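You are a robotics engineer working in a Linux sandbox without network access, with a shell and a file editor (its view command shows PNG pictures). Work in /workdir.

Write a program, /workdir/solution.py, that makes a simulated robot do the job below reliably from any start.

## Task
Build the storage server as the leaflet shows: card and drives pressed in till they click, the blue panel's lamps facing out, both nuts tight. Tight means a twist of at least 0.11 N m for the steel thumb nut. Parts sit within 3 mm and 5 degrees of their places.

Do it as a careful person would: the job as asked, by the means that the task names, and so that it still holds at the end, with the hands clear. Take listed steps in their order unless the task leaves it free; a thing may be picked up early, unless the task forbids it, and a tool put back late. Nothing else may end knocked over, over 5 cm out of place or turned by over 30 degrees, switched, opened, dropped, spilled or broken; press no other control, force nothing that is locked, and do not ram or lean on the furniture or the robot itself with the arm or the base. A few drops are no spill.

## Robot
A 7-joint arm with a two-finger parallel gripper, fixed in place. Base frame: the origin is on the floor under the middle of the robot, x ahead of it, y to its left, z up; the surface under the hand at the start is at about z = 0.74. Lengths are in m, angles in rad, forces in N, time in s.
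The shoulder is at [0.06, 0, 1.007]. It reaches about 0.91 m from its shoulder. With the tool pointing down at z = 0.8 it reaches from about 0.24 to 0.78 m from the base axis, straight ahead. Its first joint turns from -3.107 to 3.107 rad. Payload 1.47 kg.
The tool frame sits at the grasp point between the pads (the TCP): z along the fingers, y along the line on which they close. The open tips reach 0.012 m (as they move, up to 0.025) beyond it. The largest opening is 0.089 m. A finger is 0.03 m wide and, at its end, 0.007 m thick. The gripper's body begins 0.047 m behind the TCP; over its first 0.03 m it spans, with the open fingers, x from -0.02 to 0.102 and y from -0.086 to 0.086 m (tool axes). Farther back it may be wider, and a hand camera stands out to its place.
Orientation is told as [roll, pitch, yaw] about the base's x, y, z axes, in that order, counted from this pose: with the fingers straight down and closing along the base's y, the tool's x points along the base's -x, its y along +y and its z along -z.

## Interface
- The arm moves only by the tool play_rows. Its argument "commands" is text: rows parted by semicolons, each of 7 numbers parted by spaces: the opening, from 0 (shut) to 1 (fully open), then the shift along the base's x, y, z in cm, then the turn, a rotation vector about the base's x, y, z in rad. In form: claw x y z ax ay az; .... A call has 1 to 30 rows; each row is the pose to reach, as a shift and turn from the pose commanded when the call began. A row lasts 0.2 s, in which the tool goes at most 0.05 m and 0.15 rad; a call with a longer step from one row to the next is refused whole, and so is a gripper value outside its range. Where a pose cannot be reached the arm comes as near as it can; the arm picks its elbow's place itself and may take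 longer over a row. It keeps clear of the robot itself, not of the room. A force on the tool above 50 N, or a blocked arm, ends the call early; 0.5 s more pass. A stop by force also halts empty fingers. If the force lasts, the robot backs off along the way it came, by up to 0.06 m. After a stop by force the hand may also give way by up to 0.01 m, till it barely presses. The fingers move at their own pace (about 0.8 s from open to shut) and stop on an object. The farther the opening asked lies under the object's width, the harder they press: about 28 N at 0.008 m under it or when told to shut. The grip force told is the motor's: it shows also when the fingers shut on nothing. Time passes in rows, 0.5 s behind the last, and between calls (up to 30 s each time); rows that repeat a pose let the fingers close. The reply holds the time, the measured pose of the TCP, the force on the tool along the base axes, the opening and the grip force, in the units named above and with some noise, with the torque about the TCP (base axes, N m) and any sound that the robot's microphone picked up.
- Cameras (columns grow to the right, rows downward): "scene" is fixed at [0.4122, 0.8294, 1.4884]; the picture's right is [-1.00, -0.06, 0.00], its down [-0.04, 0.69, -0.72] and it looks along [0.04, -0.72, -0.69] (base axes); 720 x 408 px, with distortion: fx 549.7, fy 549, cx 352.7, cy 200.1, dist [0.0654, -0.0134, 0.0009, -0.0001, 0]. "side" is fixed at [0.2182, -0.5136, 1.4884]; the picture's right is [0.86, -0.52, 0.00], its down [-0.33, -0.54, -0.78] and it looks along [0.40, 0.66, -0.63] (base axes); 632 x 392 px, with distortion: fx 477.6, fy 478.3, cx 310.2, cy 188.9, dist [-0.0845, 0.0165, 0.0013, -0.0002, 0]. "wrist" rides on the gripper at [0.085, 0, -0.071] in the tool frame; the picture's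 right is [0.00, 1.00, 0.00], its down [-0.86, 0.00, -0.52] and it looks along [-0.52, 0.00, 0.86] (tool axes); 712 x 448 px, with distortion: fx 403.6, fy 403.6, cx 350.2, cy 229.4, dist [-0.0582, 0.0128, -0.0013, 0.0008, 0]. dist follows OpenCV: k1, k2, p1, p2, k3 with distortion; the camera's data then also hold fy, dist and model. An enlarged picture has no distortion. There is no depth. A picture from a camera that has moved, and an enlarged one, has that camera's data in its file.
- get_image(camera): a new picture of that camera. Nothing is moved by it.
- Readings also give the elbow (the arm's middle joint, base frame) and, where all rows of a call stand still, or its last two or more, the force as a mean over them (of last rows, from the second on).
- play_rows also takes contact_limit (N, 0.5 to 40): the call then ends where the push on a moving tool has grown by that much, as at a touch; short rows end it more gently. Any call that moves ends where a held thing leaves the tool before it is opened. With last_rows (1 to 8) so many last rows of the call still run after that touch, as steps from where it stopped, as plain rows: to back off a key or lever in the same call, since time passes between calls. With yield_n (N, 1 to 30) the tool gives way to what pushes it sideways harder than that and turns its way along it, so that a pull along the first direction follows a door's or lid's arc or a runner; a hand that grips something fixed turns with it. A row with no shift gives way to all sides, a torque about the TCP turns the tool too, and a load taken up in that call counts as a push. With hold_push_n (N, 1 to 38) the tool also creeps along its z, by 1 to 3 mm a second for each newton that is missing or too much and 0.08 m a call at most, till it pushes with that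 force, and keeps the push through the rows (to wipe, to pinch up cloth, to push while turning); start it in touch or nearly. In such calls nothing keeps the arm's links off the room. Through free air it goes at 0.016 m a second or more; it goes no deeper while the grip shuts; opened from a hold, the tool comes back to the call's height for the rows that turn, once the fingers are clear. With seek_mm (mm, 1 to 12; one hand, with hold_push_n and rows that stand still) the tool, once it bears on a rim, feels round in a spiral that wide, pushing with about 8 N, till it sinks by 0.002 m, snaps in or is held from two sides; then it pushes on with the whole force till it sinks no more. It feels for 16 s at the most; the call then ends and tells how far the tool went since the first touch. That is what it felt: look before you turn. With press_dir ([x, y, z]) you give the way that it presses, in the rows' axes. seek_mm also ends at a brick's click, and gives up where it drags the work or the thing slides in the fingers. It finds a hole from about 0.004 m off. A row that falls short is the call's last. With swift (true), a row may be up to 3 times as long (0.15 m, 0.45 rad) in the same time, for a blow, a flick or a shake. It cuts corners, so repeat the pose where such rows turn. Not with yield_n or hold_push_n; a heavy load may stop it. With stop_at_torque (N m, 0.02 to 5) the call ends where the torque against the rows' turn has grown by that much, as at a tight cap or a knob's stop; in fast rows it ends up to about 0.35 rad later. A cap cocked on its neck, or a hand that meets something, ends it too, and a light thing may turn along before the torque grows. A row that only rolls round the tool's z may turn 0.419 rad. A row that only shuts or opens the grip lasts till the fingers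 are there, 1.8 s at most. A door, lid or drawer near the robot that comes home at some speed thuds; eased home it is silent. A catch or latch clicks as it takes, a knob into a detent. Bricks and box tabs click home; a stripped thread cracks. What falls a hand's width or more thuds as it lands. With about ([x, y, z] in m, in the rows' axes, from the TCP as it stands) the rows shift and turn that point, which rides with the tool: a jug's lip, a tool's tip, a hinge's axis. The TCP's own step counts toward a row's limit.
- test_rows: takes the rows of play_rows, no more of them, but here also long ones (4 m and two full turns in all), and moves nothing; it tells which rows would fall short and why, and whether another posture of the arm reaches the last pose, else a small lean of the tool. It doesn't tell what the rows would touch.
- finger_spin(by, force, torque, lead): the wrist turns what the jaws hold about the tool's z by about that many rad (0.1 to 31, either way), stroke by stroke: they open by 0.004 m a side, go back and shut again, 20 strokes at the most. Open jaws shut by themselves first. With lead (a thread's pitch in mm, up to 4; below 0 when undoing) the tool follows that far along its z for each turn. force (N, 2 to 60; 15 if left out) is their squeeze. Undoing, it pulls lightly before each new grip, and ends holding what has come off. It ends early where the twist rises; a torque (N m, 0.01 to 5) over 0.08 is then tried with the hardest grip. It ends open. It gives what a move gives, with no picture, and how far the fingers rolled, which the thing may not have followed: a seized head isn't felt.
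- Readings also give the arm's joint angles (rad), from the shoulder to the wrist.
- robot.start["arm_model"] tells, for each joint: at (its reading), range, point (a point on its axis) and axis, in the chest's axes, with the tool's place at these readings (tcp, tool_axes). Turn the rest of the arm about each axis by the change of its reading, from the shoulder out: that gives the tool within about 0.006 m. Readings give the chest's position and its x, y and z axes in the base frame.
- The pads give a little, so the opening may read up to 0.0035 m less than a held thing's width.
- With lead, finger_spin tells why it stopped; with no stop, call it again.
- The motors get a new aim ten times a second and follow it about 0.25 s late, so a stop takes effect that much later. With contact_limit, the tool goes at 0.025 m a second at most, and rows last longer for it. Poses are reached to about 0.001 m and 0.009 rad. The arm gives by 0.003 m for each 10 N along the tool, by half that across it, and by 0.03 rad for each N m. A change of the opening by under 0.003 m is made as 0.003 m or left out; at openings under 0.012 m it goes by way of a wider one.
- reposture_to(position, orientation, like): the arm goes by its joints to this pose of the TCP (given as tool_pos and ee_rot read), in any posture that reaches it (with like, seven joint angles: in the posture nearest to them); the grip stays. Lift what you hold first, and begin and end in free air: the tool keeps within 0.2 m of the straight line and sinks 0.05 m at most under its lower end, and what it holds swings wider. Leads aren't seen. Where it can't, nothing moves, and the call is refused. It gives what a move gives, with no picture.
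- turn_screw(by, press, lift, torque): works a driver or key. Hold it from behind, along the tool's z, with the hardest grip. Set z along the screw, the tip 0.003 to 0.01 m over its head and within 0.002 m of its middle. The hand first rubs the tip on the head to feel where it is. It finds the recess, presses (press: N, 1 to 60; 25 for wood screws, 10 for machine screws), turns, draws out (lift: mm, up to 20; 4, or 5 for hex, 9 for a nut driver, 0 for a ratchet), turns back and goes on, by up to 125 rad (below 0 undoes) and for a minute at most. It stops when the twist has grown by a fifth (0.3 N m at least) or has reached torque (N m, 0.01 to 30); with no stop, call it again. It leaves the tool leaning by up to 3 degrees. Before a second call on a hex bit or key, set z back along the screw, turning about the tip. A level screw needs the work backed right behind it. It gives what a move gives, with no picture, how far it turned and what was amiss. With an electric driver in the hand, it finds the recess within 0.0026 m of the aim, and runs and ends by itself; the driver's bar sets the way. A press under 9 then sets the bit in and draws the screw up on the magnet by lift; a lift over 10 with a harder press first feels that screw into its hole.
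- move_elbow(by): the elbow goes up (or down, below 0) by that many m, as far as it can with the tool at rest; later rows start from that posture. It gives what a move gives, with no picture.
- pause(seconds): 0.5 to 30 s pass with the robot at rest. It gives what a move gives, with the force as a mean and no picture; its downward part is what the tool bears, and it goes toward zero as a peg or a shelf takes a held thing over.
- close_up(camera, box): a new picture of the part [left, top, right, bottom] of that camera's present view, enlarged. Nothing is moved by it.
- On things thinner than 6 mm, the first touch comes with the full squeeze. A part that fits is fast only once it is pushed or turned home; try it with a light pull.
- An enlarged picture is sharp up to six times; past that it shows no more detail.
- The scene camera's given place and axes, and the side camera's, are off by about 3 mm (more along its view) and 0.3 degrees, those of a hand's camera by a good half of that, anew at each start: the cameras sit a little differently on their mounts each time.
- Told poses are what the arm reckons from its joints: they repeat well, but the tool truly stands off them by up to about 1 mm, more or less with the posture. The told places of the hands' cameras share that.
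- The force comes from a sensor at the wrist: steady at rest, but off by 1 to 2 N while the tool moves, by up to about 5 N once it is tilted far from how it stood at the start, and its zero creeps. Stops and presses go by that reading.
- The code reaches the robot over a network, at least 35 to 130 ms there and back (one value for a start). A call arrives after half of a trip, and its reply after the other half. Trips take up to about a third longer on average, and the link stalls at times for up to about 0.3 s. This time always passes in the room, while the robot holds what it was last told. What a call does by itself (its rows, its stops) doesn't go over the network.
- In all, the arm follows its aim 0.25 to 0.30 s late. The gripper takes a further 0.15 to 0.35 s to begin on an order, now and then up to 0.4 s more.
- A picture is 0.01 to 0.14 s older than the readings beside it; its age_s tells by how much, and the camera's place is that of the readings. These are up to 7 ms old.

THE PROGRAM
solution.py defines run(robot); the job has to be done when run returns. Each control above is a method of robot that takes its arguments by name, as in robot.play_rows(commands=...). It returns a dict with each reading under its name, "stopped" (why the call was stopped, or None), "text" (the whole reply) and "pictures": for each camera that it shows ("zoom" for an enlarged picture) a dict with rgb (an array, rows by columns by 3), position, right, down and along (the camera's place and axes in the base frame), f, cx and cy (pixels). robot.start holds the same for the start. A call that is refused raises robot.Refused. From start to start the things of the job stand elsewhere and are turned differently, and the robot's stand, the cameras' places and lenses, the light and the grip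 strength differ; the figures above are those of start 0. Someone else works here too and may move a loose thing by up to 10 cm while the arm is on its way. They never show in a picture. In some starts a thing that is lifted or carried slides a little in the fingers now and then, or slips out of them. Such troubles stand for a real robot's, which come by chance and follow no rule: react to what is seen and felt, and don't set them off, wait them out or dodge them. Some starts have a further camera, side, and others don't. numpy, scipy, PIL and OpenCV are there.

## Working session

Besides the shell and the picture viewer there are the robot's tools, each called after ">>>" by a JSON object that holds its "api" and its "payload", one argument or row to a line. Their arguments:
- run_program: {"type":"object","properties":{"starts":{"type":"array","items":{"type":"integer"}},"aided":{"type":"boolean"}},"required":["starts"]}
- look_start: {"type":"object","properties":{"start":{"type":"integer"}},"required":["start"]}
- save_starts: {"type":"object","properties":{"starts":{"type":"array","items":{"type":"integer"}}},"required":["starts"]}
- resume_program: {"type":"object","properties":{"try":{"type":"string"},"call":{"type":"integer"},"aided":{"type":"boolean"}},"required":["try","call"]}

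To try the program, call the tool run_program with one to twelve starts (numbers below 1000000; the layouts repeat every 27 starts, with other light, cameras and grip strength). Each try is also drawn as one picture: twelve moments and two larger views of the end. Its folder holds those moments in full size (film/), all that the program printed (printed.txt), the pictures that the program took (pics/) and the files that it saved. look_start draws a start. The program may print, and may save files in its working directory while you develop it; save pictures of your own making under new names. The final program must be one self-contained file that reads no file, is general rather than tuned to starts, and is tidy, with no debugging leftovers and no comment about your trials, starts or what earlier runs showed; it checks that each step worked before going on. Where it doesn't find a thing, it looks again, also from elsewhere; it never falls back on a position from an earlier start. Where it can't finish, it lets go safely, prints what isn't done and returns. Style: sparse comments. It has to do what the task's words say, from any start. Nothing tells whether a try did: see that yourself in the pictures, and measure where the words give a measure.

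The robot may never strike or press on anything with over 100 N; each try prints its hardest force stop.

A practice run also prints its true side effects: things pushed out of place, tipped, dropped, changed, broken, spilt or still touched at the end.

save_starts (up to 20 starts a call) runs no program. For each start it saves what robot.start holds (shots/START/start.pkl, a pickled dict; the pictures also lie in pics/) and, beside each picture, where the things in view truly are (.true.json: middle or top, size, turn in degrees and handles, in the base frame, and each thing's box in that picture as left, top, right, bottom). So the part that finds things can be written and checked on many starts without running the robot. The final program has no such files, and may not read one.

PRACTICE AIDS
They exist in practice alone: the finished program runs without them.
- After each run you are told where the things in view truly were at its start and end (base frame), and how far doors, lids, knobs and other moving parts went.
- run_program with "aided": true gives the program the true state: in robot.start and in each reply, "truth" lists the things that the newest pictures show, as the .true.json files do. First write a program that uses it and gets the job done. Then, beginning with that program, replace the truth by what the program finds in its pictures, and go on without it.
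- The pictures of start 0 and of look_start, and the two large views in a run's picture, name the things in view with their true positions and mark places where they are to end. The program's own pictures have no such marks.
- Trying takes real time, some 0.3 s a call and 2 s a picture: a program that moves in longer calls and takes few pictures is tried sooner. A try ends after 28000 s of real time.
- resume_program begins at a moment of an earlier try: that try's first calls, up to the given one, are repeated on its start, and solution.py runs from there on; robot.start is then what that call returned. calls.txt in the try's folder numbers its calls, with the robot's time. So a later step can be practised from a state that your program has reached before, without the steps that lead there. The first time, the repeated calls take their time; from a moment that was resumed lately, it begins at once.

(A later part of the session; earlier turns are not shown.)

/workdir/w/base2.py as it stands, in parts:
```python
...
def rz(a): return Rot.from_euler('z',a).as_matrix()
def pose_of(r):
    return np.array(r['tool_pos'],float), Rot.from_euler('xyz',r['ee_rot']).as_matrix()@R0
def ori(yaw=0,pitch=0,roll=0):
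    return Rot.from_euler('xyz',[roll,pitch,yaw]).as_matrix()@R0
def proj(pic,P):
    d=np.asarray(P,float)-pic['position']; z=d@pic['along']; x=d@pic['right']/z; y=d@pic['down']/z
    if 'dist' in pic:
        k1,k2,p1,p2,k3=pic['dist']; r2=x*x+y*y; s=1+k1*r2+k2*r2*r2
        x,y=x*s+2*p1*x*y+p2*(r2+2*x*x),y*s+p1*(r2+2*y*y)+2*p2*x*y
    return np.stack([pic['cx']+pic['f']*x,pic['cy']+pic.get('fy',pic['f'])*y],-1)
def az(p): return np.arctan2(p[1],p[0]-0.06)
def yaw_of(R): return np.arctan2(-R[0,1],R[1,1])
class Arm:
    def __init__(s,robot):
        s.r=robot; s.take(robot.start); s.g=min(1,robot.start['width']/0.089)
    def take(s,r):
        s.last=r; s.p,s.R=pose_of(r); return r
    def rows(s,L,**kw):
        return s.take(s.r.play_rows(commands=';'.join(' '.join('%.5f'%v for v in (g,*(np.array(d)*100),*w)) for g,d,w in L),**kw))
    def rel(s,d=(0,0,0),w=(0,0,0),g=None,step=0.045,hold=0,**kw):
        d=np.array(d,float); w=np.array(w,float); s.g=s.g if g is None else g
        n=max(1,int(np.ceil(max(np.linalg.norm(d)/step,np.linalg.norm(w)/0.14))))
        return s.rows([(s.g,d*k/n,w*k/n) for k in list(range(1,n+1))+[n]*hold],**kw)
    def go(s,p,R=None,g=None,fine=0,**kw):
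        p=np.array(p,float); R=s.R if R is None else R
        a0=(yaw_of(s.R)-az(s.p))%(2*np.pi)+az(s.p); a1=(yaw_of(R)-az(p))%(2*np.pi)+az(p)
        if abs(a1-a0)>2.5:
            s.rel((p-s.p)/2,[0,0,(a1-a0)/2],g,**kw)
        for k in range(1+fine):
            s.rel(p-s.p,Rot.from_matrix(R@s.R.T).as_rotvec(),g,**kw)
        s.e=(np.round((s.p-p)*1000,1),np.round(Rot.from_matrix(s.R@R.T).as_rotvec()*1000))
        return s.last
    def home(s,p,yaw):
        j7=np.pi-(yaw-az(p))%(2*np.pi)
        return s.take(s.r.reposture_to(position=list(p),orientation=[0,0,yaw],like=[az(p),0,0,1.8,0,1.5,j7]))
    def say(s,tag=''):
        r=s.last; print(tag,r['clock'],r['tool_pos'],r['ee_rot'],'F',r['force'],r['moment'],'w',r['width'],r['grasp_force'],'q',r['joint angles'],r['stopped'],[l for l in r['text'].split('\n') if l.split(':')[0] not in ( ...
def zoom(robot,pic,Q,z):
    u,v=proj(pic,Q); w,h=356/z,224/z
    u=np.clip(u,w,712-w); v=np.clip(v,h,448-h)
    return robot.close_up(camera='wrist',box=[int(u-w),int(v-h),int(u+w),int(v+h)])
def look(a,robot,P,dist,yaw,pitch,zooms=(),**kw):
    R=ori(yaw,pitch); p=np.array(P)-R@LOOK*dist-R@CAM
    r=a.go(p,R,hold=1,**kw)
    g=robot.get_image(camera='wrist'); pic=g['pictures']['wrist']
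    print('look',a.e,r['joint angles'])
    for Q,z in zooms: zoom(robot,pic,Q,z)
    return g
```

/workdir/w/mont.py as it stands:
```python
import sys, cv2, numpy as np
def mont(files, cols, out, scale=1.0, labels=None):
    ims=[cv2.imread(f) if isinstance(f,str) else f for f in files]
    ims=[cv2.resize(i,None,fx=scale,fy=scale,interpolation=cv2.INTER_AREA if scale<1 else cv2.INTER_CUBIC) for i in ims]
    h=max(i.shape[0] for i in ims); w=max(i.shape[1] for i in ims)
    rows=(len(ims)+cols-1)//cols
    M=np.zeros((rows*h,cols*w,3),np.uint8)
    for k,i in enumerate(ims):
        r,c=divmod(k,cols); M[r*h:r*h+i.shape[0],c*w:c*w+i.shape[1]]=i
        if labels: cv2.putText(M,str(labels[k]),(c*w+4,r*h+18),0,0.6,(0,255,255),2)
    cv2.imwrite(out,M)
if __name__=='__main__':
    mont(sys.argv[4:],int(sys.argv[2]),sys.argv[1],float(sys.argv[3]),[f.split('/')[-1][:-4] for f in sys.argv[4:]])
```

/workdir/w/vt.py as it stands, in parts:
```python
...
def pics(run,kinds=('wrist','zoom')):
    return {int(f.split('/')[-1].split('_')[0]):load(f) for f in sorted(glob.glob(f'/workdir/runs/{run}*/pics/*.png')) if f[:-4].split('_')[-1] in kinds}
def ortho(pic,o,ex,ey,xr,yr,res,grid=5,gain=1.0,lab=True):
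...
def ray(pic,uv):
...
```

```bash
cd /workdir; cat > w/cal7.py <<'E'
from vt import *
from scipy.optimize import least_squares
P=pics('007')
F=np.array([0.551,0.048,0.0]); fr=rz(np.radians(6))
ids=[8,9,10,11,19,20,21,22,31,32,33,34,45,46,47,48,55,56,57,58]
z0=0.7495; res=0.15
O={i:ortho(P[i],F+[0,0,z0],fr[:,0],fr[:,1],(-60,60),(-80,50),res,grid=0) for i in ids}
sift=cv2.SIFT_create(contrastThreshold=0.015)
K={}
for i in ids:
    g=cv2.cvtColor(O[i],cv2.COLOR_BGR2GRAY); m=cv2.erode((g>0).astype(np.uint8),np.ones((15,15)))
    b=cv2.GaussianBlur(O[i],(0,0),6).astype(int); m&=((b[...,1]-b[...,2])>12).astype(np.uint8)
    K[i]=sift.detectAndCompute(g,m)
M=[]
for a in ids:
    for b in ids:
        if b-a<6 or K[a][1] is None or K[b][1] is None: continue
        ms=cv2.BFMatcher(crossCheck=True).match(K[a][1],K[b][1])
        pa=np.array([K[a][0][m.queryIdx].pt for m in ms]); pb=np.array([K[b][0][m.trainIdx].pt for m in ms])
        k=np.linalg.norm(pa-pb,axis=1)<50
        if k.sum()<8: continue
        H,inl=cv2.estimateAffinePartial2D(pa[k],pb[k],ransacReprojThreshold=1.5)
        inl=inl.ravel()>0
        if inl.sum()<8: continue
        def uv(i,p):
            X=F+[0,0,z0]+np.outer(-60+p[:,0]*res,fr[:,0])/1000+np.outer(50-p[:,1]*res,fr[:,1])/1000
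            return proj(P[i],X)
        M.append((a,b,uv(a,pa[k][inl]),uv(b,pb[k][inl])))
        print(a,b,inl.sum(),np.round((pb[k][inl]-pa[k][inl]).mean(0)*res,2))
def fix(p,x):
    q=dict(p); R=np.c_[p['right'],p['down'],p['along']]; U,_,V=np.linalg.svd(R); R=U@V
    q['position']=p['position']+R@x[:3]/1000; R=R@Rot.from_rotvec(x[3:6]/1000).as_matrix()
    q['right'],q['down'],q['along']=R.T; return q
def hit(p,uv,z):
    d=ray(p,uv); return p['position']+d*((z-p['position'][2])/d[:,2])[:,None]
def f(x):
    return np.concatenate([((hit(fix(P[a],x),ua,z0+x[6]/1000)-hit(fix(P[b],x),ub,z0+x[6]/1000))[:,:2]*1000).ravel() for a,b,ua,ub in M]+[x[:3]/2*.3,x[3:6]/3*.3])
s=least_squares(f,np.zeros(7)); print(s.x,np.std(s.fun))
for a,b,ua,ub in M: print(a,b,np.round((hit(fix(P[a],s.x),ua,z0+s.x[6]/1000)-hit(fix(P[b],s.x),ub,z0+s.x[6]/1000)).mean(0)*1000,2)[:2],end='; ')
E
cd w; python3 cal7.py
```

```text
8 19 18 [2.11 0.33]
8 20 17 [1.98 0.3 ]
8 31 8 [0.29 0.13]
8 32 11 [0.39 0.05]
8 45 12 [1.81 4.83]
8 46 14 [1.82 4.8 ]
8 55 11 [-0.43  4.08]
9 19 12 [1.79 0.51]
9 20 11 [1.71 0.53]
9 31 10 [-0.    0.37]
9 45 16 [1.54 5.04]
9 46 10 [1.53 5.01]
9 55 10 [-0.75  4.3 ]
9 56 11 [-0.85  4.37]
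10 21 23 [1.81 0.5 ]
10 22 15 [1.76 0.41]
10 31 22 [0.1  0.48]
10 32 9 [0.18 0.16]
10 33 43 [0.06 0.41]
10 34 19 [0.17 0.22]
10 47 24 [1.69 5.02]
10 48 29 [1.73 4.99]
10 57 10 [-0.62  4.21]
11 21 9 [1.87 0.39]
11 22 19 [1.76 0.39]
11 32 17 [0.17 0.18]
11 33 19 [0.08 0.32]
11 34 24 [0.16 0.22]
11 47 16 [1.67 5.01]
11 48 24 [1.73 4.99]
11 57 12 [-0.64  4.19]
11 58 10 [-0.6   4.28]
19 31 51 [-1.79 -0.15]
19 32 65 [-1.76 -0.24]
19 33 49 [-1.84 -0.12]
19 34 21 [-1.74 -0.17]
19 45 16 [-0.26  4.51]
19 46 14 [-0.26  4.48]
19 55 53 [-2.54  3.78]
19 56 35 [-2.64  3.82]
19 57 21 [-2.57  3.8 ]
19 58 37 [-2.55  3.87]
20 31 58 [-1.68 -0.15]
20 32 68 [-1.66 -0.23]
20 33 40 [-1.73 -0.12]
20 34 24 [-1.65 -0.15]
20 45 12 [-0.16  4.51]
20 46 13 [-0.13  4.49]
20 55 54 [-2.44  3.78]
20 56 36 [-2.55  3.82]
20 57 21 [-2.45  3.82]
20 58 38 [-2.45  3.87]
21 31 39 [-1.7  -0.09]
21 32 32 [-1.7  -0.21]
21 33 48 [-1.76 -0.06]
21 34 37 [-1.68 -0.15]
21 55 22 [-2.46  3.8 ]
21 57 25 [-2.5   3.82]
21 58 22 [-2.46  3.88]
22 31 29 [-1.66 -0.11]
22 32 45 [-1.63 -0.2 ]
22 33 56 [-1.7  -0.09]
22 34 35 [-1.61 -0.15]
22 47 8 [-0.04  4.58]
22 48 9 [0.   4.56]
22 55 33 [-2.4   3.81]
22 56 15 [-2.48  3.86]
22 57 19 [-2.42  3.83]
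22 58 23 [-2.42  3.91]
31 45 17 [1.53 4.69]
31 46 18 [1.56 4.65]
31 55 51 [-0.75  3.93]
31 56 45 [-0.85  3.99]
31 57 15 [-0.78  3.94]
31 58 31 [-0.77  4.  ]
32 45 10 [1.5  4.78]
32 46 9 [1.52 4.74]
32 55 55 [-0.78  4.02]
32 56 43 [-0.88  4.07]
32 57 31 [-0.79  4.02]
32 58 43 [-0.78  4.09]
33 48 16 [1.65 4.65]
33 55 45 [-0.71  3.91]
33 56 23 [-0.8   3.98]
33 57 30 [-0.72  3.91]
33 58 44 [-0.74  4.  ]
34 48 19 [1.55 4.72]
34 55 11 [-0.77  3.99]
34 57 21 [-0.8   3.98]
34 58 14 [-0.77  4.04]
45 55 11 [-2.28 -0.74]
45 56 11 [-2.37 -0.7 ]
46 55 10 [-2.3 -0.7]
46 56 11 [-2.4  -0.65]
48 57 11 [-2.34 -0.72]
[-1.74105618  1.14437245 -2.44202852 -0.06234267 -0.22516373 -6.45790194
  3.54874723] 0.13488835716613798
8 19 [-0.21  0.12]; 8 20 [-0.07  0.1 ]; 8 31 [-0.08  0.07]; 8 32 [-0.2  -0.01]; 8 45 [-0.13  0.19]; 8 46 [-0.14  0.18]; 8 55 [-0.2  -0.03]; 9 19 [0.09 0.31]; 9 20 [0.17 0.35]; 9 31 [0.2  0.33]; 9 45 [0.12 0.42]; 9 46 [0.14 0.41]; 9 55 [0.07 0.18]; 9 56 [0.14 0.25]; 10 21 [-0.03  0.45]; 10 22 [0.12 0.32]; 10 31 [-0.06  0.44]; 10 32 [-0.08  0.13]; 10 33 [0.01 0.37]; 10 34 [-0.07  0.18]; 10 47 [0.08 0.31]; 10 48 [0.02 0.32]; 10 57 [0.01 0.2 ]; 11 21 [0.01 0.29]; 11 22 [0.12 0.3 ]; 11 32 [-0.05  0.15]; 11 33 [0.01 0.27]; 11 34 [-0.05  0.19]; 11 47 [0.07 0.34]; 11 48 [0.01 0.34]; 11 57 [0.03 0.18]; 11 58 [-0.02  0.26]; 19 31 [ 0.09 -0.03]; 19 32 [ 0.07 -0.11]; 19 33 [ 0.13 -0.02]; 19 34 [ 0.   -0.07]; 19 45 [0.05 0.07]; 19 46 [0.05 0.07]; 19 55 [ 0.02 -0.12]; 19 56 [ 0.08 -0.09]; 19 57 [ 0.06 -0.1 ]; 19 58 [ 0.03 -0.05]; 20 31 [-0.01 -0.03]; 20 32 [-0.04 -0.11]; 20 33 [ 0.03 -0.03]; 20 34 [-0.08 -0.06]; 20 45 [-0.07  0.09]; 20 46 [-0.09  0.08]; 20 55 [-0.08 -0.15]; 20 56 [-0.  -0.1]; 20 57 [-0.05 -0.12]; 20 58 [-0.06 -0.07]; 21 31 [-0.01 -0.05]; 21 32 [-0.03 -0.12]; 21 33 [ 0.03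 -0.02]; 21 34 [-0.08 -0.08]; 21 55 [-0.04 -0.12]; 21 57 [ 0.  -0.1]; 21 58 [-0.04 -0.05]; 22 31 [-0.06 -0.02]; 22 32 [-0.1  -0.11]; 22 33 [-0.04 -0.02]; 22 34 [-0.16 -0.09]; 22 47 [-0.06 -0.03]; 22 48 [-0.1  -0.05]; 22 55 [-0.12 -0.12]; 22 56 [-0.08 -0.09]; 22 57 [-0.1  -0.09]; 22 58 [-0.11 -0.04]; 31 45 [-0.07  0.12]; 31 46 [-0.09  0.09]; 31 55 [-0.08 -0.12]; 31 56 [-0.02 -0.06]; 31 57 [-0.01 -0.08]; 31 58 [-0.04 -0.04]; 32 45 [-0.05  0.22]; 32 46 [-0.07  0.18]; 32 55 [-0.05 -0.02]; 32 56 [0.   0.02]; 32 57 [0.02 0.02]; 32 58 [-0.02  0.06]; 33 48 [-0.01  0.07]; 33 55 [-0.09 -0.1 ]; 33 56 [-0.06 -0.06]; 33 57 [-0.04 -0.08]; 33 58 [-0.07 -0.03]; 34 48 [0.08 0.14]; 34 55 [-0.01 -0.02]; 34 57 [ 0.05 -0.01]; 34 58 [0.01 0.04]; 45 55 [-0.05 -0.25]; 45 56 [ 0.  -0.2]; 46 55 [-0.04 -0.22]; 46 56 [ 0.03 -0.17]; 48 57 [ 0.01 -0.12]; 
```

```bash
cd /workdir/w; cat >> vt.py <<'E'
def fix(p,x):
    x=np.asarray(x,float)
    q=dict(p); R=np.c_[p['right'],p['down'],p['along']]; U,_,V=np.linalg.svd(R); R=U@V
    q['position']=p['position']+R@x[:3]/1000; R=R@Rot.from_rotvec(x[3:6]/1000).as_matrix()
    q['right'],q['down'],q['along']=R.T; return q
def hit(p,uv,z):
    d=ray(p,uv); return p['position']+d*((z-p['position'][2])/d[...,2])[...,None]
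E
python3 - <<'E'
from vt import *
P={i:fix(p,[-1.74,1.14,-2.44,-0.06,-0.22,-6.46]) for i,p in pics('007').items()}
F=np.array([0.551,0.048,0.0]); fr=rz(np.radians(6))
def mos(ids,z,xr,yr,res):
    out=None
    for i in ids:
        o=ortho(P[i],F+[0,0,z],fr[:,0],fr[:,1],xr,yr,res,grid=0,gain=1.8)
        m=cv2.erode((o.max(2)>0).astype(np.uint8),np.ones((7,7)))>0
        out=o*m[...,None] if out is None else np.where(m[...,None],o,out)
    return out
def grid(im,xr,yr,res,g=10):
    o2=im.copy()
    for x in np.arange(np.ceil(xr[0]/g)*g,xr[1],g):
        c=int(round((x-xr[0])/res)); cv2.line(o2,(c,0),(c,im.shape[0]),(0,255,255),1)
        for I in (im,o2): cv2.putText(I,'%g'%x,(c+1,im.shape[0]-3),0,0.45,(0,0,255),1)
    for y in np.arange(np.ceil(yr[0]/g)*g,yr[1],g):
        c=int(round((yr[1]-y)/res)); cv2.line(o2,(0,c),(im.shape[1],c),(0,255,255),1)
        for I in (im,o2): cv2.putText(I,'%g'%y,(1,c-2),0,0.45,(0,0,255),1)
    return cv2.addWeighted(im,0.7,o2,0.3,0)
xr,yr=(-72,72),(-90,90)
cv2.imwrite('m1.png',grid(mos([7,8,9,10,11],0.753,xr,yr,0.125),xr,yr,0.125))
cv2.imwrite('m2.png',np.vstack([np.hstack([cv2.resize((255*(P[i]['rgb'][:,:,::-1]/255.)**0.5).astype(np.uint8),(996,627),interpolation=cv2.INTER_CUBIC) for i in r]) for r in ((11,22),(48,58))]))
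E
```

```text
(no output)
```

View /workdir/w/m1.png

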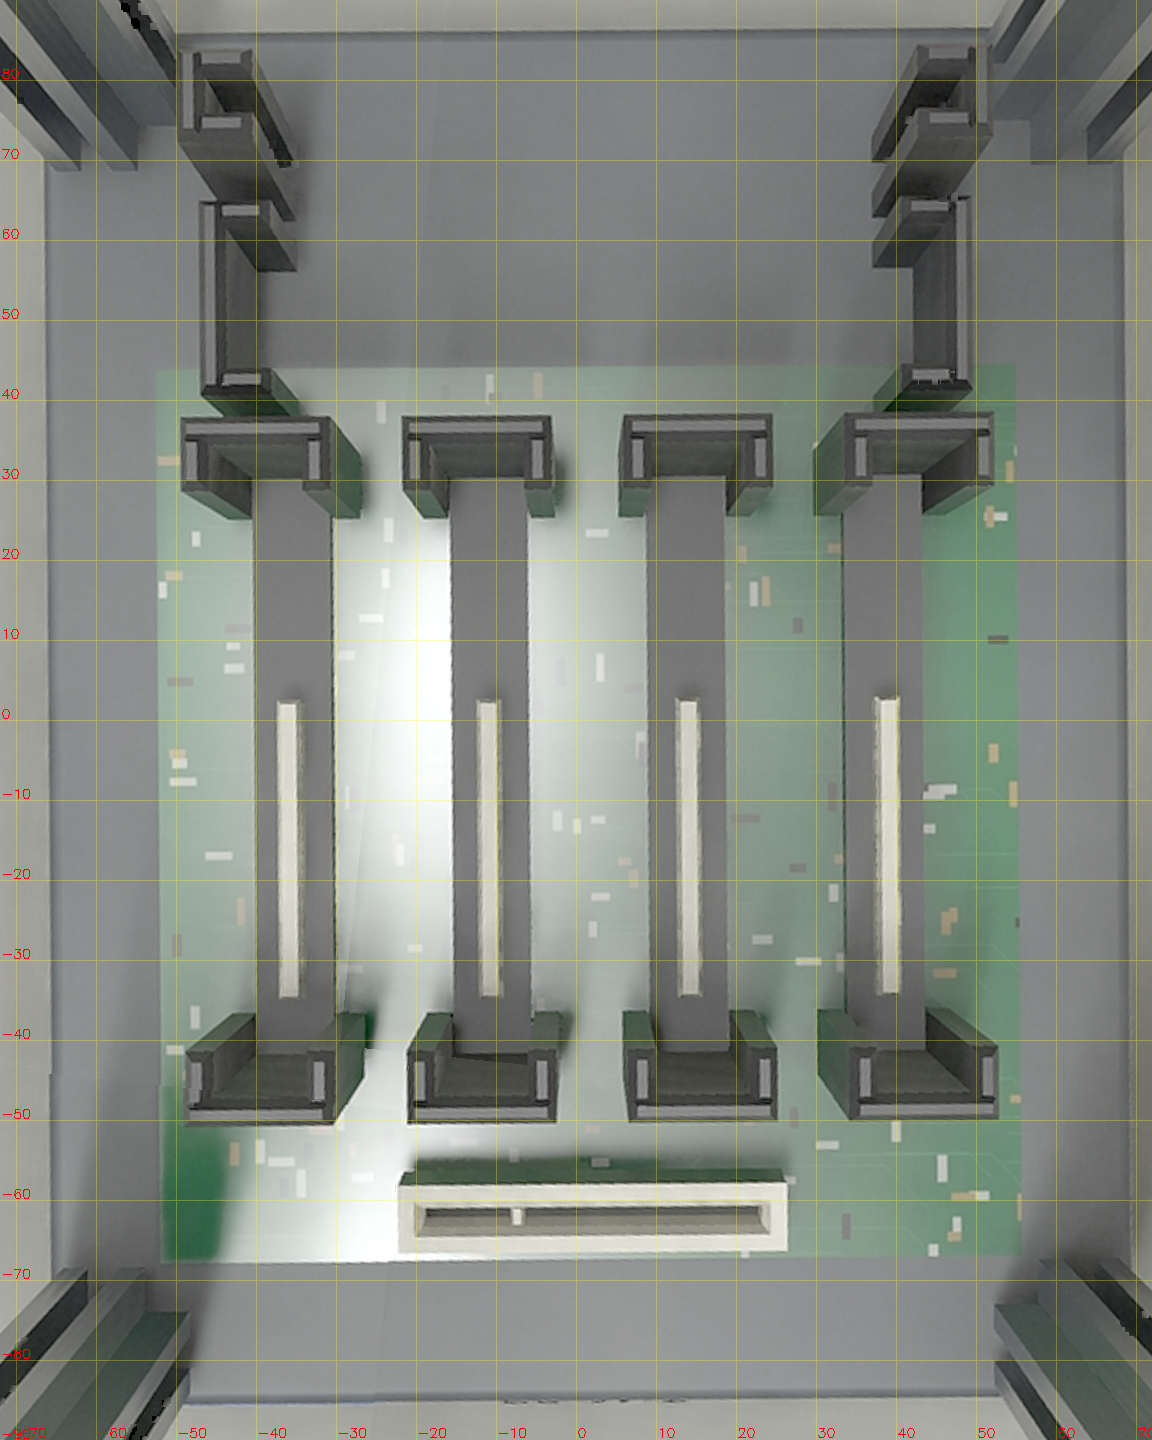

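View /workdir/w/m2.png

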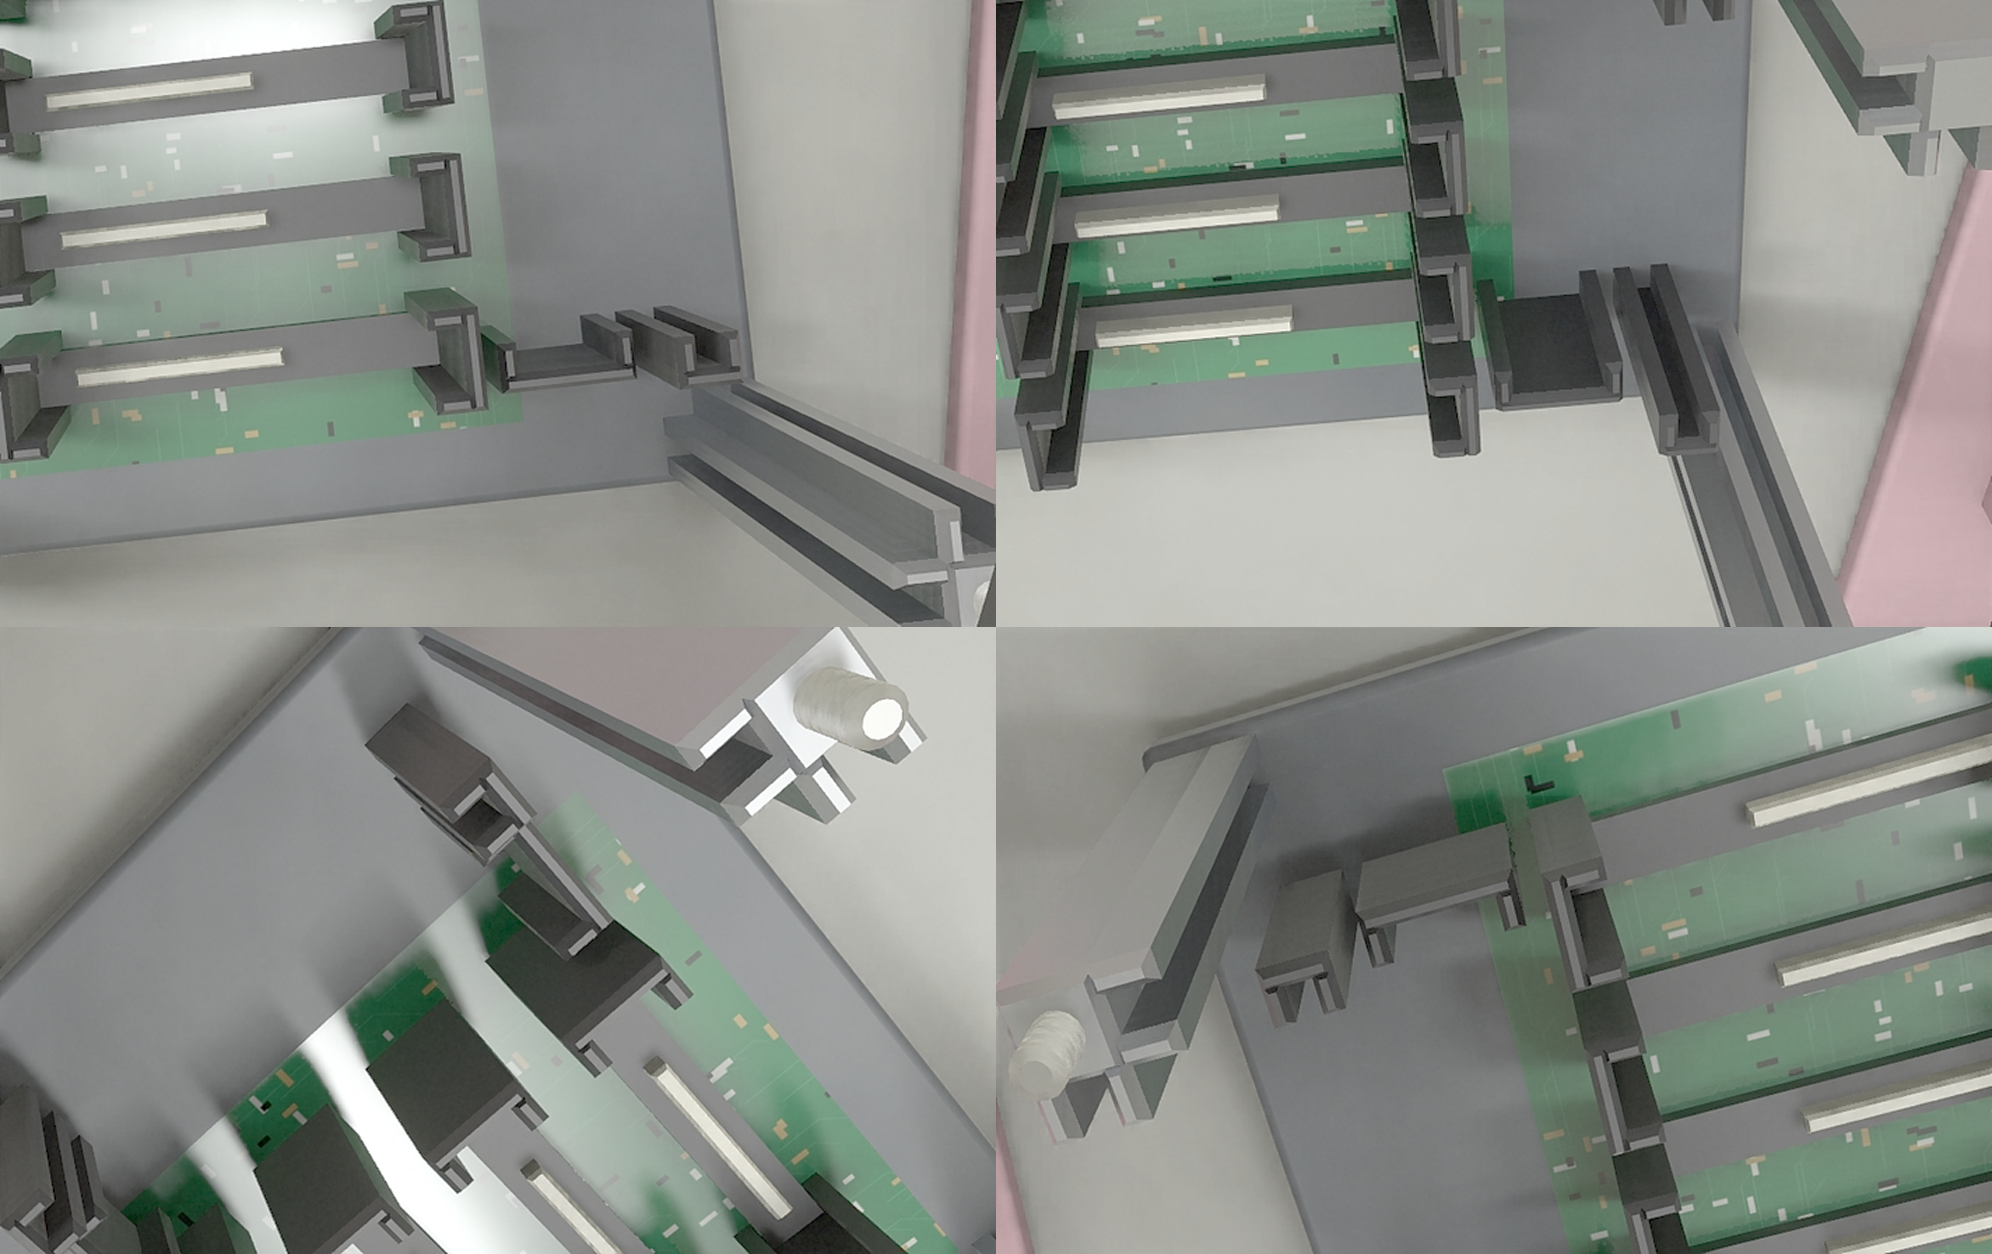

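```bash
cd /workdir; python3 - <<'E'
s=open('w/base2.py').read()
a=s.index('class Arm'); b=s.index('    def say')
s=s[:a]+'''class Arm:
    def __init__(s,robot):
        s.r=robot; s.take(robot.start); s.p,s.R=s.mp,s.mR; s.g=min(1,robot.start['width']/0.089)
    def take(s,r):
        s.last=r; s.mp,s.mR=pose_of(r); return r
    def rows(s,L,**kw):
        r=s.take(s.r.play_rows(commands=';'.join(' '.join('%.5f'%v for v in (g,*(np.array(d)*100),*w)) for g,d,w in L),**kw))
        s.g=L[-1][0]
        if 'on the row' in r['text']:
            d=np.array(L[-1][1]); f=np.clip((s.mp-s.p)@d/max(d@d,1e-12),0,1); s.p=s.p+f*d; s.R=Rot.from_rotvec(np.array(L[-1][2])*f).as_matrix()@s.R
        elif r['stopped'] or 'short' in r['text'] or kw.get('hold_push_n') or kw.get('yield_n'):
            s.p,s.R=s.mp,s.mR; s.say('RESYNC')
        else:
            s.p=s.p+L[-1][1]; s.R=Rot.from_rotvec(L[-1][2]).as_matrix()@s.R
        return r
    def rel(s,d=(0,0,0),w=(0,0,0),g=None,step=0.045,hold=0,**kw):
        d=np.array(d,float); w=np.array(w,float); s.g=s.g if g is None else g
        n=max(1,int(np.ceil(max(np.linalg.norm(d)/step,np.linalg.norm(w)/0.14))))
        return s.rows([(s.g,d*k/n,w*k/n) for k in list(range(1,n+1))+[n]*hold],**kw)
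    def go(s,p,R=None,g=None,**kw):
        p=np.array(p,float); R=s.R if R is None else R
        a0=(yaw_of(s.R)-az(s.p))%(2*np.pi)+az(s.p); a1=(yaw_of(R)-az(p))%(2*np.pi)+az(p)
        if abs(a1-a0)>2.5:
            s.rel((p-s.p)/2,[0,0,(a1-a0)/2],g,**kw)
        s.rel(p-s.p,Rot.from_matrix(R@s.R.T).as_rotvec(),g,**kw)
        s.e=(np.round((s.mp-p)*1000,1),np.round(Rot.from_matrix(s.mR@R.T).as_rotvec()*1000))
        return s.last
    def home(s,p,yaw):
        j7=np.pi-(yaw-az(p))%(2*np.pi)
        s.p,s.R=np.array(p,float),ori(yaw)
        return s.take(s.r.reposture_to(position=list(p),orientation=[0,0,yaw],like=[az(p),0,0,1.8,0,1.5,j7]))
'''+s[b:]
open('w/base2.py','w').write(s)
E
cat w/base2.py > solution.py; cat >> solution.py <<'E'
def run(robot):
    a=Arm(robot)
    a.home([0.5,0.05,1.02],np.pi/2)
    A=np.array([0.61,0.27,0.79]); B=np.array([0.715,-0.165,0.80])
    fan=[0.71,0.311,0.788]; scr=[0.704,0.217,0.796]; card=[0.513,0.276,0.775]; d0=[0.603,0.204,0.79]; d3=[0.611,0.336,0.79]
    ZA=[(A,1.3),(fan,3),(scr,3),(card,3.5),(d0,2.5),(d3,2.5)]
    for yaw,pitch in ((0.7,0),(1.57,0.1),(2.6,0.3),(4.0,0.1),(5.9,0)):
        look(a,robot,A,0.33,yaw,pitch,ZA)
    ZB=[(B,1.5),([0.68,-0.11,0.76],5),([0.75,-0.09,0.76],5),([0.68,-0.22,0.76],5),([0.75,-0.24,0.76],5)]
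    for yaw,pitch in ((5.5,-0.1),(4.7,0),(1.57,0),(0.6,-0.1)):
        look(a,robot,B,0.33,yaw,pitch,ZB)
    L=np.array([0.526,-0.174,0.75])
    for yaw,pitch in ((0.6,0),(1.57,0.5),(3.2,-0.2),(4.7,0)):
        look(a,robot,L,0.30,yaw,pitch,[(L,1.6),(L,3.5),(L+[-0.062,-0.08,-0.007],6),(L+[0.062,0.08,-0.007],6),([0.418,-0.141,0.747],6)])
    C=np.array([0.343,0.107,0.748])
    for yaw,pitch in ((5.3,-0.4),(3.7,0.5),(2.15,-0.4),(1.0,0)):
        look(a,robot,C,0.27,yaw,pitch,[(C,3.2),([0.415,0,0.747],6)])
    a.go([0.4,0.1,1.0],ori(2.0))
    for g in (1,0.5,0.25,0.1,0.03,0):
        a.rel(g=g,hold=3); a.say(); robot.get_image(camera='wrist')
    a.rel(g=0,hold=3)
    robot.close_up(camera='wrist',box=[250,230,450,356])
E
```

```text
(no output)
```

>>> {"api": "run_program", "payload": {
  "starts": [6]
}}

```text
start 6: the program ran to its end; ended at 82 s after 130 calls; force stops 0; side effects: none; picture: runs/010_start6/film.png
truly, at the start (base frame, m): server frame middle [0.551, 0.048, 0.807], turned 6.0 degrees; server fan middle [0.71, 0.311, 0.788], turned -94.0 degrees; dust screen middle [0.704, 0.217, 0.796], turned -94.0 degrees; drive comb middle [0.343, 0.107, 0.748], turned 33.0 degrees; front panel middle [0.662, -0.165, 0.803], turned -90.0 degrees; vented panel middle [0.699, -0.165, 0.803], turned -90.0 degrees; side panel middle [0.736, -0.165, 0.803], turned -90.0 degrees; side panel middle [0.773, -0.165, 0.803], turned -90.0 degrees; server lid middle [0.526, -0.174, 0.754], turned 0.0 degrees; hard drive middle [0.611, 0.336, 0.798], turned -94.0 degrees; hard drive middle [0.608, 0.292, 0.798], turned -94.0 degrees; hard drive middle [0.606, 0.248, 0.798], turned -94.0 degrees; hard drive middle [0.603, 0.204, 0.798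], turned -94.0 degrees; controller card middle [0.513, 0.276, 0.777], turned -94.0 degrees; steel thumb nut middle [0.415, 0.0, 0.747], turned -131.0 degrees; steel thumb nut middle [0.418, -0.141, 0.747], turned 0.0 degrees
truly, at the end (base frame, m): server frame middle [0.551, 0.048, 0.807], turned 6.0 degrees; server fan middle [0.71, 0.311, 0.788], turned -94.0 degrees; dust screen middle [0.704, 0.217, 0.796], turned -94.0 degrees; drive comb middle [0.343, 0.107, 0.748], turned 33.0 degrees; front panel middle [0.662, -0.165, 0.803], turned -90.0 degrees; vented panel middle [0.699, -0.165, 0.803], turned -90.0 degrees; side panel middle [0.736, -0.165, 0.803], turned -90.0 degrees; side panel middle [0.773, -0.165, 0.803], turned -90.0 degrees; server lid middle [0.526, -0.174, 0.754], turned 0.0 degrees; hard drive middle [0.611, 0.336, 0.798], turned -94.0 degrees; hard drive middle [0.608, 0.292, 0.798], turned -94.0 degrees; hard drive middle [0.606, 0.248, 0.798], turned -94.0 degrees; hard drive middle [0.603, 0.204, 0.798], turned -94.0 degrees; controller card middle [0.513, 0.276, 0.777], turned -94.0 degrees; steel thumb nut middle [0.415, 0.0, 0.747], turned -131.0 degrees; steel thumb nut middle [0.418, -0.141, 0.747], turned 0.0 degrees
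0.0] w 0.0887 0.0 q [-0.314, 1.005, 0.312, 0.4, -0.265, 1.749, -0.182] None ['out of reach, approached as far as the arm can: row 1 (row 1: the arm is stretched; short by 0.007 m and 0.122 rad)']
look (array([-0. , 85. , -0.7]), array([  -2.,   -5., 1563.])) [-0.314, 1.005, 0.312, 0.4, -0.265, 1.749, -0.182]
look (array([-0.1,  0.5, -0.5]), array([ 4.,  4., -0.])) [-0.426, 0.435, 0.023, 1.379, 0.08, 1.279, 2.115]
look (array([-0.6,  0.5, -0.1]), array([4., 0., 2.])) [-0.443, 0.003, -0.038, 2.128, 0.003, 1.012, 2.054]
look (array([0.1, 0.5, 0.4]), array([-2.,  5.,  3.])) [-0.237, 0.049, 0.134, 2.108, -0.606, 1.021, 1.798]
look (array([-0.5,  0.1,  0.5]), array([-0.,  1.,  4.])) [-0.456, 0.658, 0.295, 1.25, -0.234, 1.456, -0.213]
look (array([-0.1,  0.5,  0.4]), array([-4., -2.,  0.])) [-0.737, 0.066, 0.529, 2.065, -0.044, 1.018, -1.744]
look (array([-0.6, -0. ,  0.5]), array([ 0., -2.,  5.])) [-0.049, -0.653, 1.042, 2.686, 0.202, 0.948, -1.435]
look (array([ 0.4, -0.2,  0.7]), array([-3., -3., -2.])) [-0.093, -1.244, 0.464, 3.124, 0.838, 0.881, -0.826]
look (array([-0.3,  0.2,  0.3]), array([-1.,  4.,  4.])) [-0.997, -0.119, 0.845, 2.396, 0.415, 1.147, 0.586]
look (array([-0.5, -0.3,  0.7]), array([9., 0., 0.])) [-0.639, -0.984, 0.789, 2.765, 0.675, 1.272, 1.778]
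 70.6 [0.3998, 0.0996, 1.0005] [0.002, -0.003, 2.002] F [0.1, -0.1, -0.1] [0.02, 0.01, 0.0] w 0.0887 0.1 q [-0.585, -0.572, 0.717, 2.328, 0.382, 1.288, 1.075] None ['mean force: [-0.09, -0.08, -0.16]']
 72.8 [0.3999, 0.0996, 1.0005] [0.002, -0.003, 2.002] F [-0.1, -0.1, -0.2] [0.0, -0.01, 0.0] w 0.0447 0.1 q [-0.585, -0.572, 0.717, 2.328, 0.382, 1.288, 1.075] None ['mean force: [-0.08, -0.07, -0.16]']
 74.7 [0.3999, 0.0996, 1.0005] [0.002, -0.003, 2.002] F [-0.2, 0.0, -0.1] [-0.01, -0.02, 0.0] w 0.0229 0.2 q [-0.585, -0.572, 0.717, 2.328, 0.382, 1.288, 1.075] None ['mean force: [-0.08, -0.06, -0.15]']
 76.6 [0.3999, 0.0997, 1.0005] [0.002, -0.003, 2.002] F [-0.1, 0.0, -0.1] [0.01, -0.01, 0.0] w 0.0096 0.1 q [-0.585, -0.572, 0.717, 2.328, 0.382, 1.288, 1.075] None ['mean force: [-0.08, -0.08, -0.14]']
 78.3 [0.3999, 0.0997, 1.0005] [0.002, -0.003, 2.002] F [-0.1, -0.1, 0.0] [0.02, -0.01, 0.0] w 0.0029 0.2 q [-0.585, -0.572, 0.717, 2.328, 0.382, 1.288, 1.075] None ['mean force: [-0.09, -0.07, -0.15]']
 79.9 [0.3999, 0.0997, 1.0006] [0.002, -0.003, 2.002] F [-0.2, -0.1, -0.2] [0.02, -0.03, 0.0] w 0.0 23.0 q [-0.585, -0.572, 0.717, 2.328, 0.382, 1.288, 1.075] None ['mean force: [-0.09, -0.08, -0.14]']
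```

```bash
cd /workdir; R=$(ls -d runs/* | tail -1); echo $R; cat $R/printed.txt | cut -c1-250 | head -12; ls $R/pics/*.png | wc -l;  python3 w/mont.py w/m1.png 4 0.68 $(ls $R/pics/*.png | grep -v 000_ | head -21 | grep -v wrist)
```

```text
runs/010_start6
look (array([ 0.1,  0.4, -0.3]), array([0., 0., 2.])) [0.337, 0.187, 0.087, 1.714, -0.016, 1.243, 2.869]
look (array([ 0.2,  0.2, -0.8]), array([ 0., -2.,  4.])) [0.229, 0.436, 0.227, 1.349, -0.188, 1.41, 2.037]
look (array([-0.3,  0.3, -0.3]), array([-0.,  5., -2.])) [0.26, 0.408, 0.339, 1.433, -0.426, 1.215, 1.234]
look (array([-0.6, -0.2, -0.1]), array([-1., -2., -4.])) [0.178, 0.733, 0.569, 0.984, -0.349, 1.414, -0.213]
look (array([-0.2,  0.3,  0.2]), array([-1., -3., -1.])) [-0.262, 0.483, 1.066, 1.564, -0.433, 1.349, -1.906]
look (array([-0.2, -0.3, -0.2]), array([ 1.,  4., -1.])) [-0.808, 0.443, 0.859, 1.532, -0.421, 1.262, -2.25]
look (array([-0.2,  0.2, -0.5]), array([2., 2., 2.])) [-0.374, 0.841, 0.609, 0.771, -0.438, 1.625, -1.524]
RESYNC 33.4 [0.7149, -0.1652, 1.011] [-0.002, 0.005, 3.133] F [0.1, -0.3, -0.1] [0.05, 0.02, 0.0] w 0.0887 0.0 q [-0.314, 1.005, 0.312, 0.4, -0.265, 1.749, -0.182] None ['out of reach, approached as far as the arm can: row 1 (row 1: the arm is stretc
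look (array([-0. , 85. , -0.7]), array([  -2.,   -5., 1563.])) [-0.314, 1.005, 0.312, 0.4, -0.265, 1.749, -0.182]
look (array([-0.1,  0.5, -0.5]), array([ 4.,  4., -0.])) [-0.426, 0.435, 0.023, 1.379, 0.08, 1.279, 2.115]
look (array([-0.6,  0.5, -0.1]), array([4., 0., 2.])) [-0.443, 0.003, -0.038, 2.128, 0.003, 1.012, 2.054]
look (array([0.1, 0.5, 0.4]), array([-2.,  5.,  3.])) [-0.237, 0.049, 0.134, 2.108, -0.606, 1.021, 1.798]
105
```

View /workdir/w/m1.png

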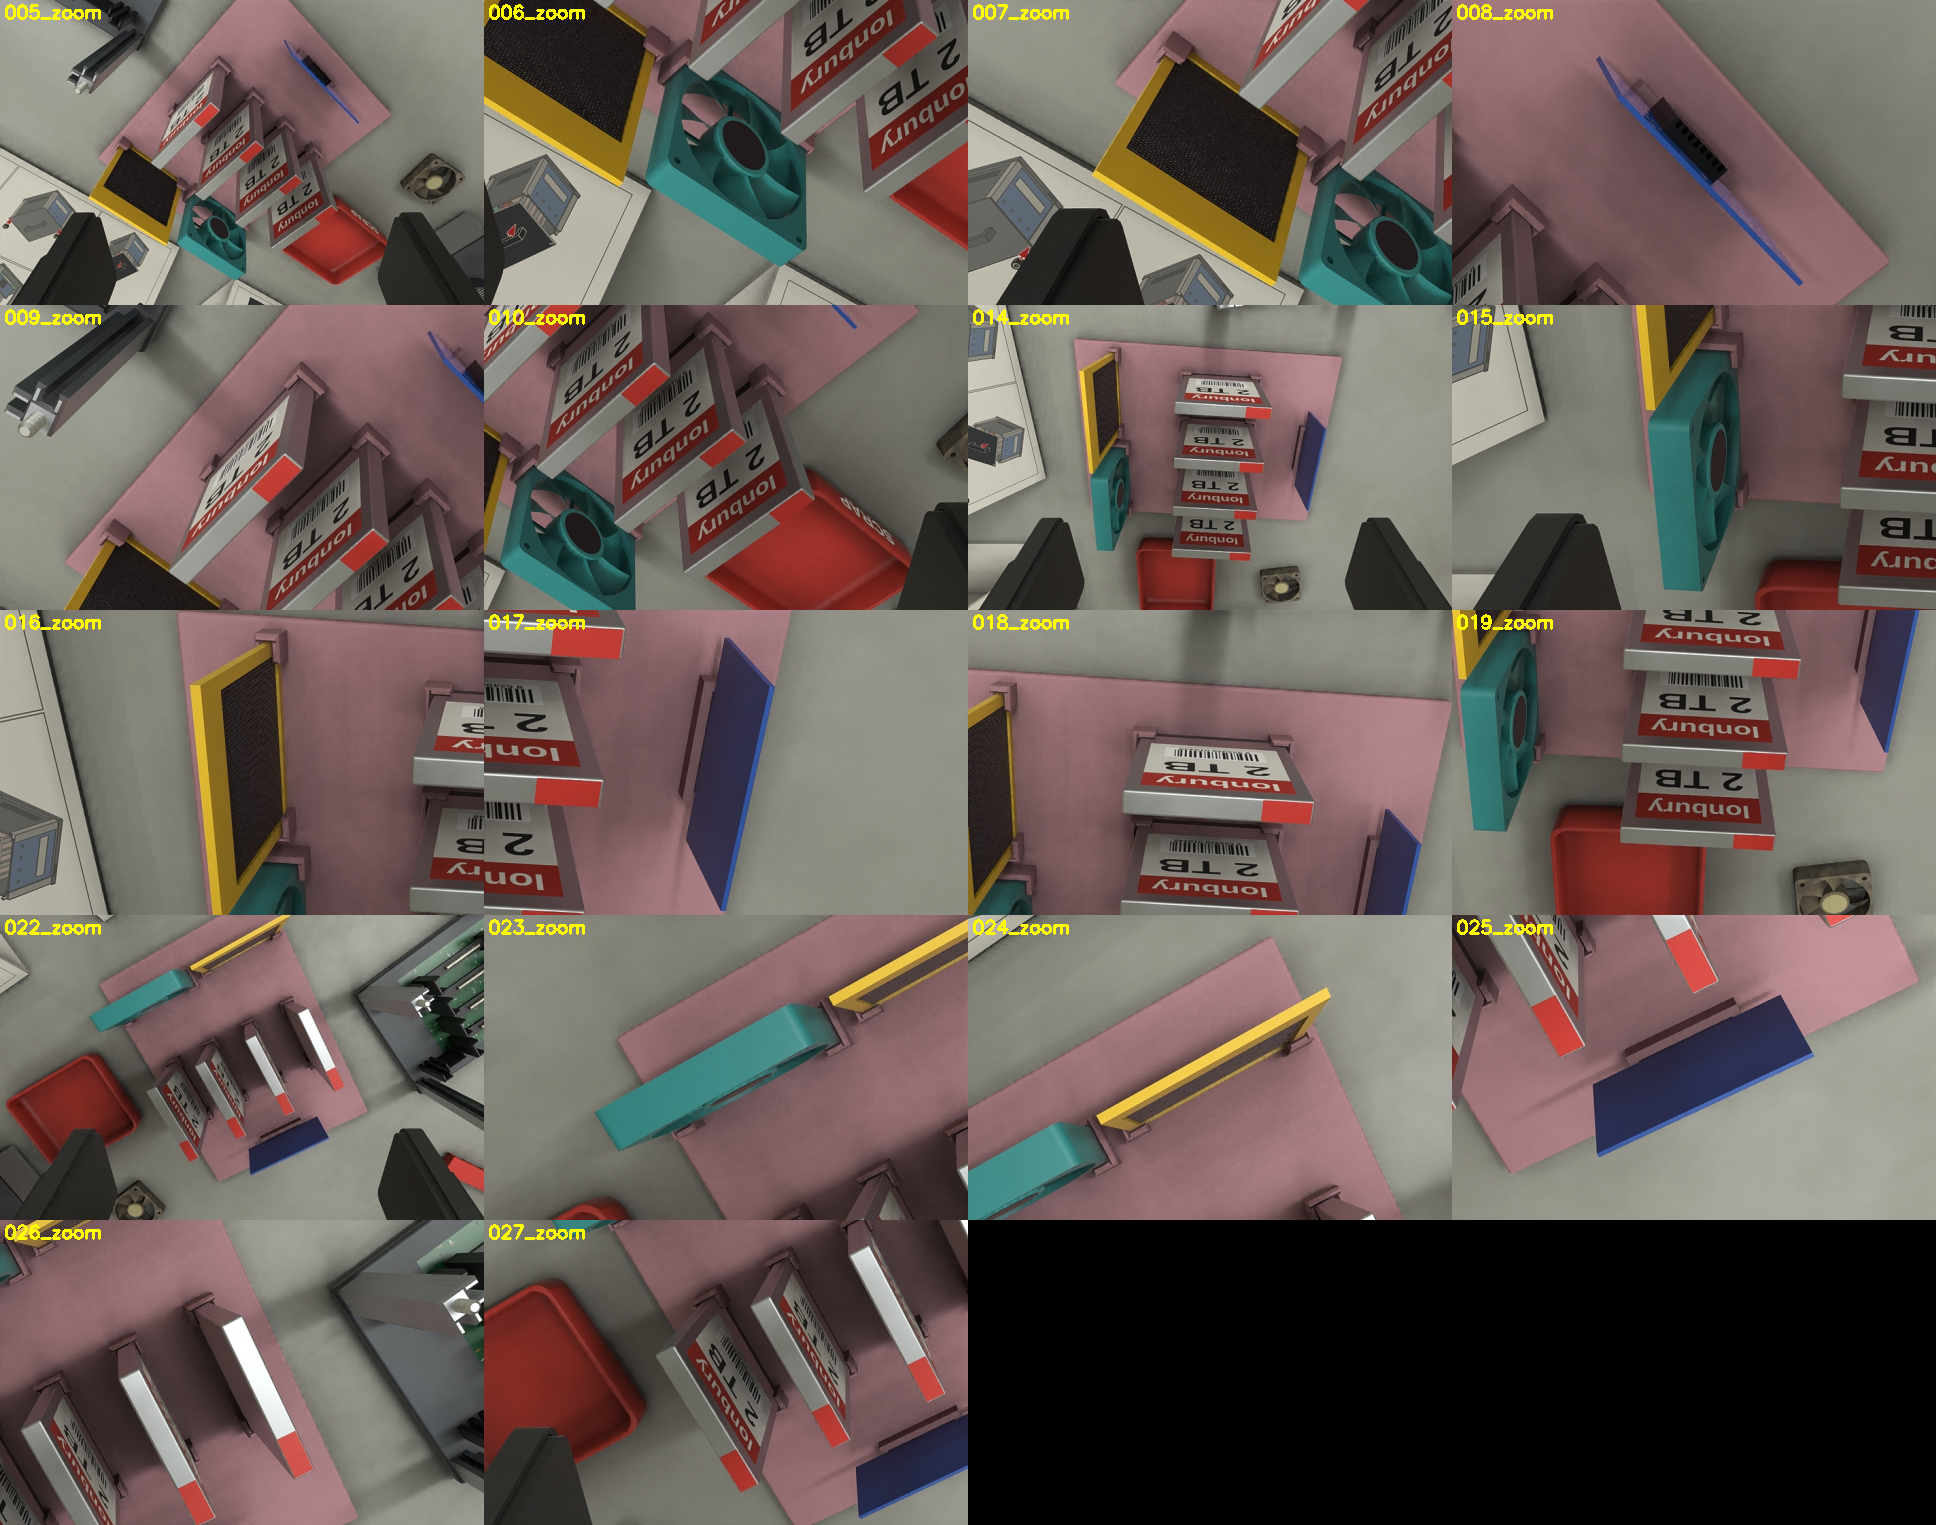

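```bash
cd /workdir; R=runs/010_start6; L=$(ls $R/pics/*.png | grep -v 000_ | tail -n +22); python3 w/mont.py w/m1.png 5 0.55 $(echo "$L" | head -38 | grep -v wrist | head -30);  python3 w/mont.py w/m2.png 5 0.55 $(echo "$L" | tail -n +39 | head -36 | grep -v wrist); python3 w/mont.py w/m3.png 3 0.8 $(echo "$L" | tail -6)
```

```text
(no output)
```

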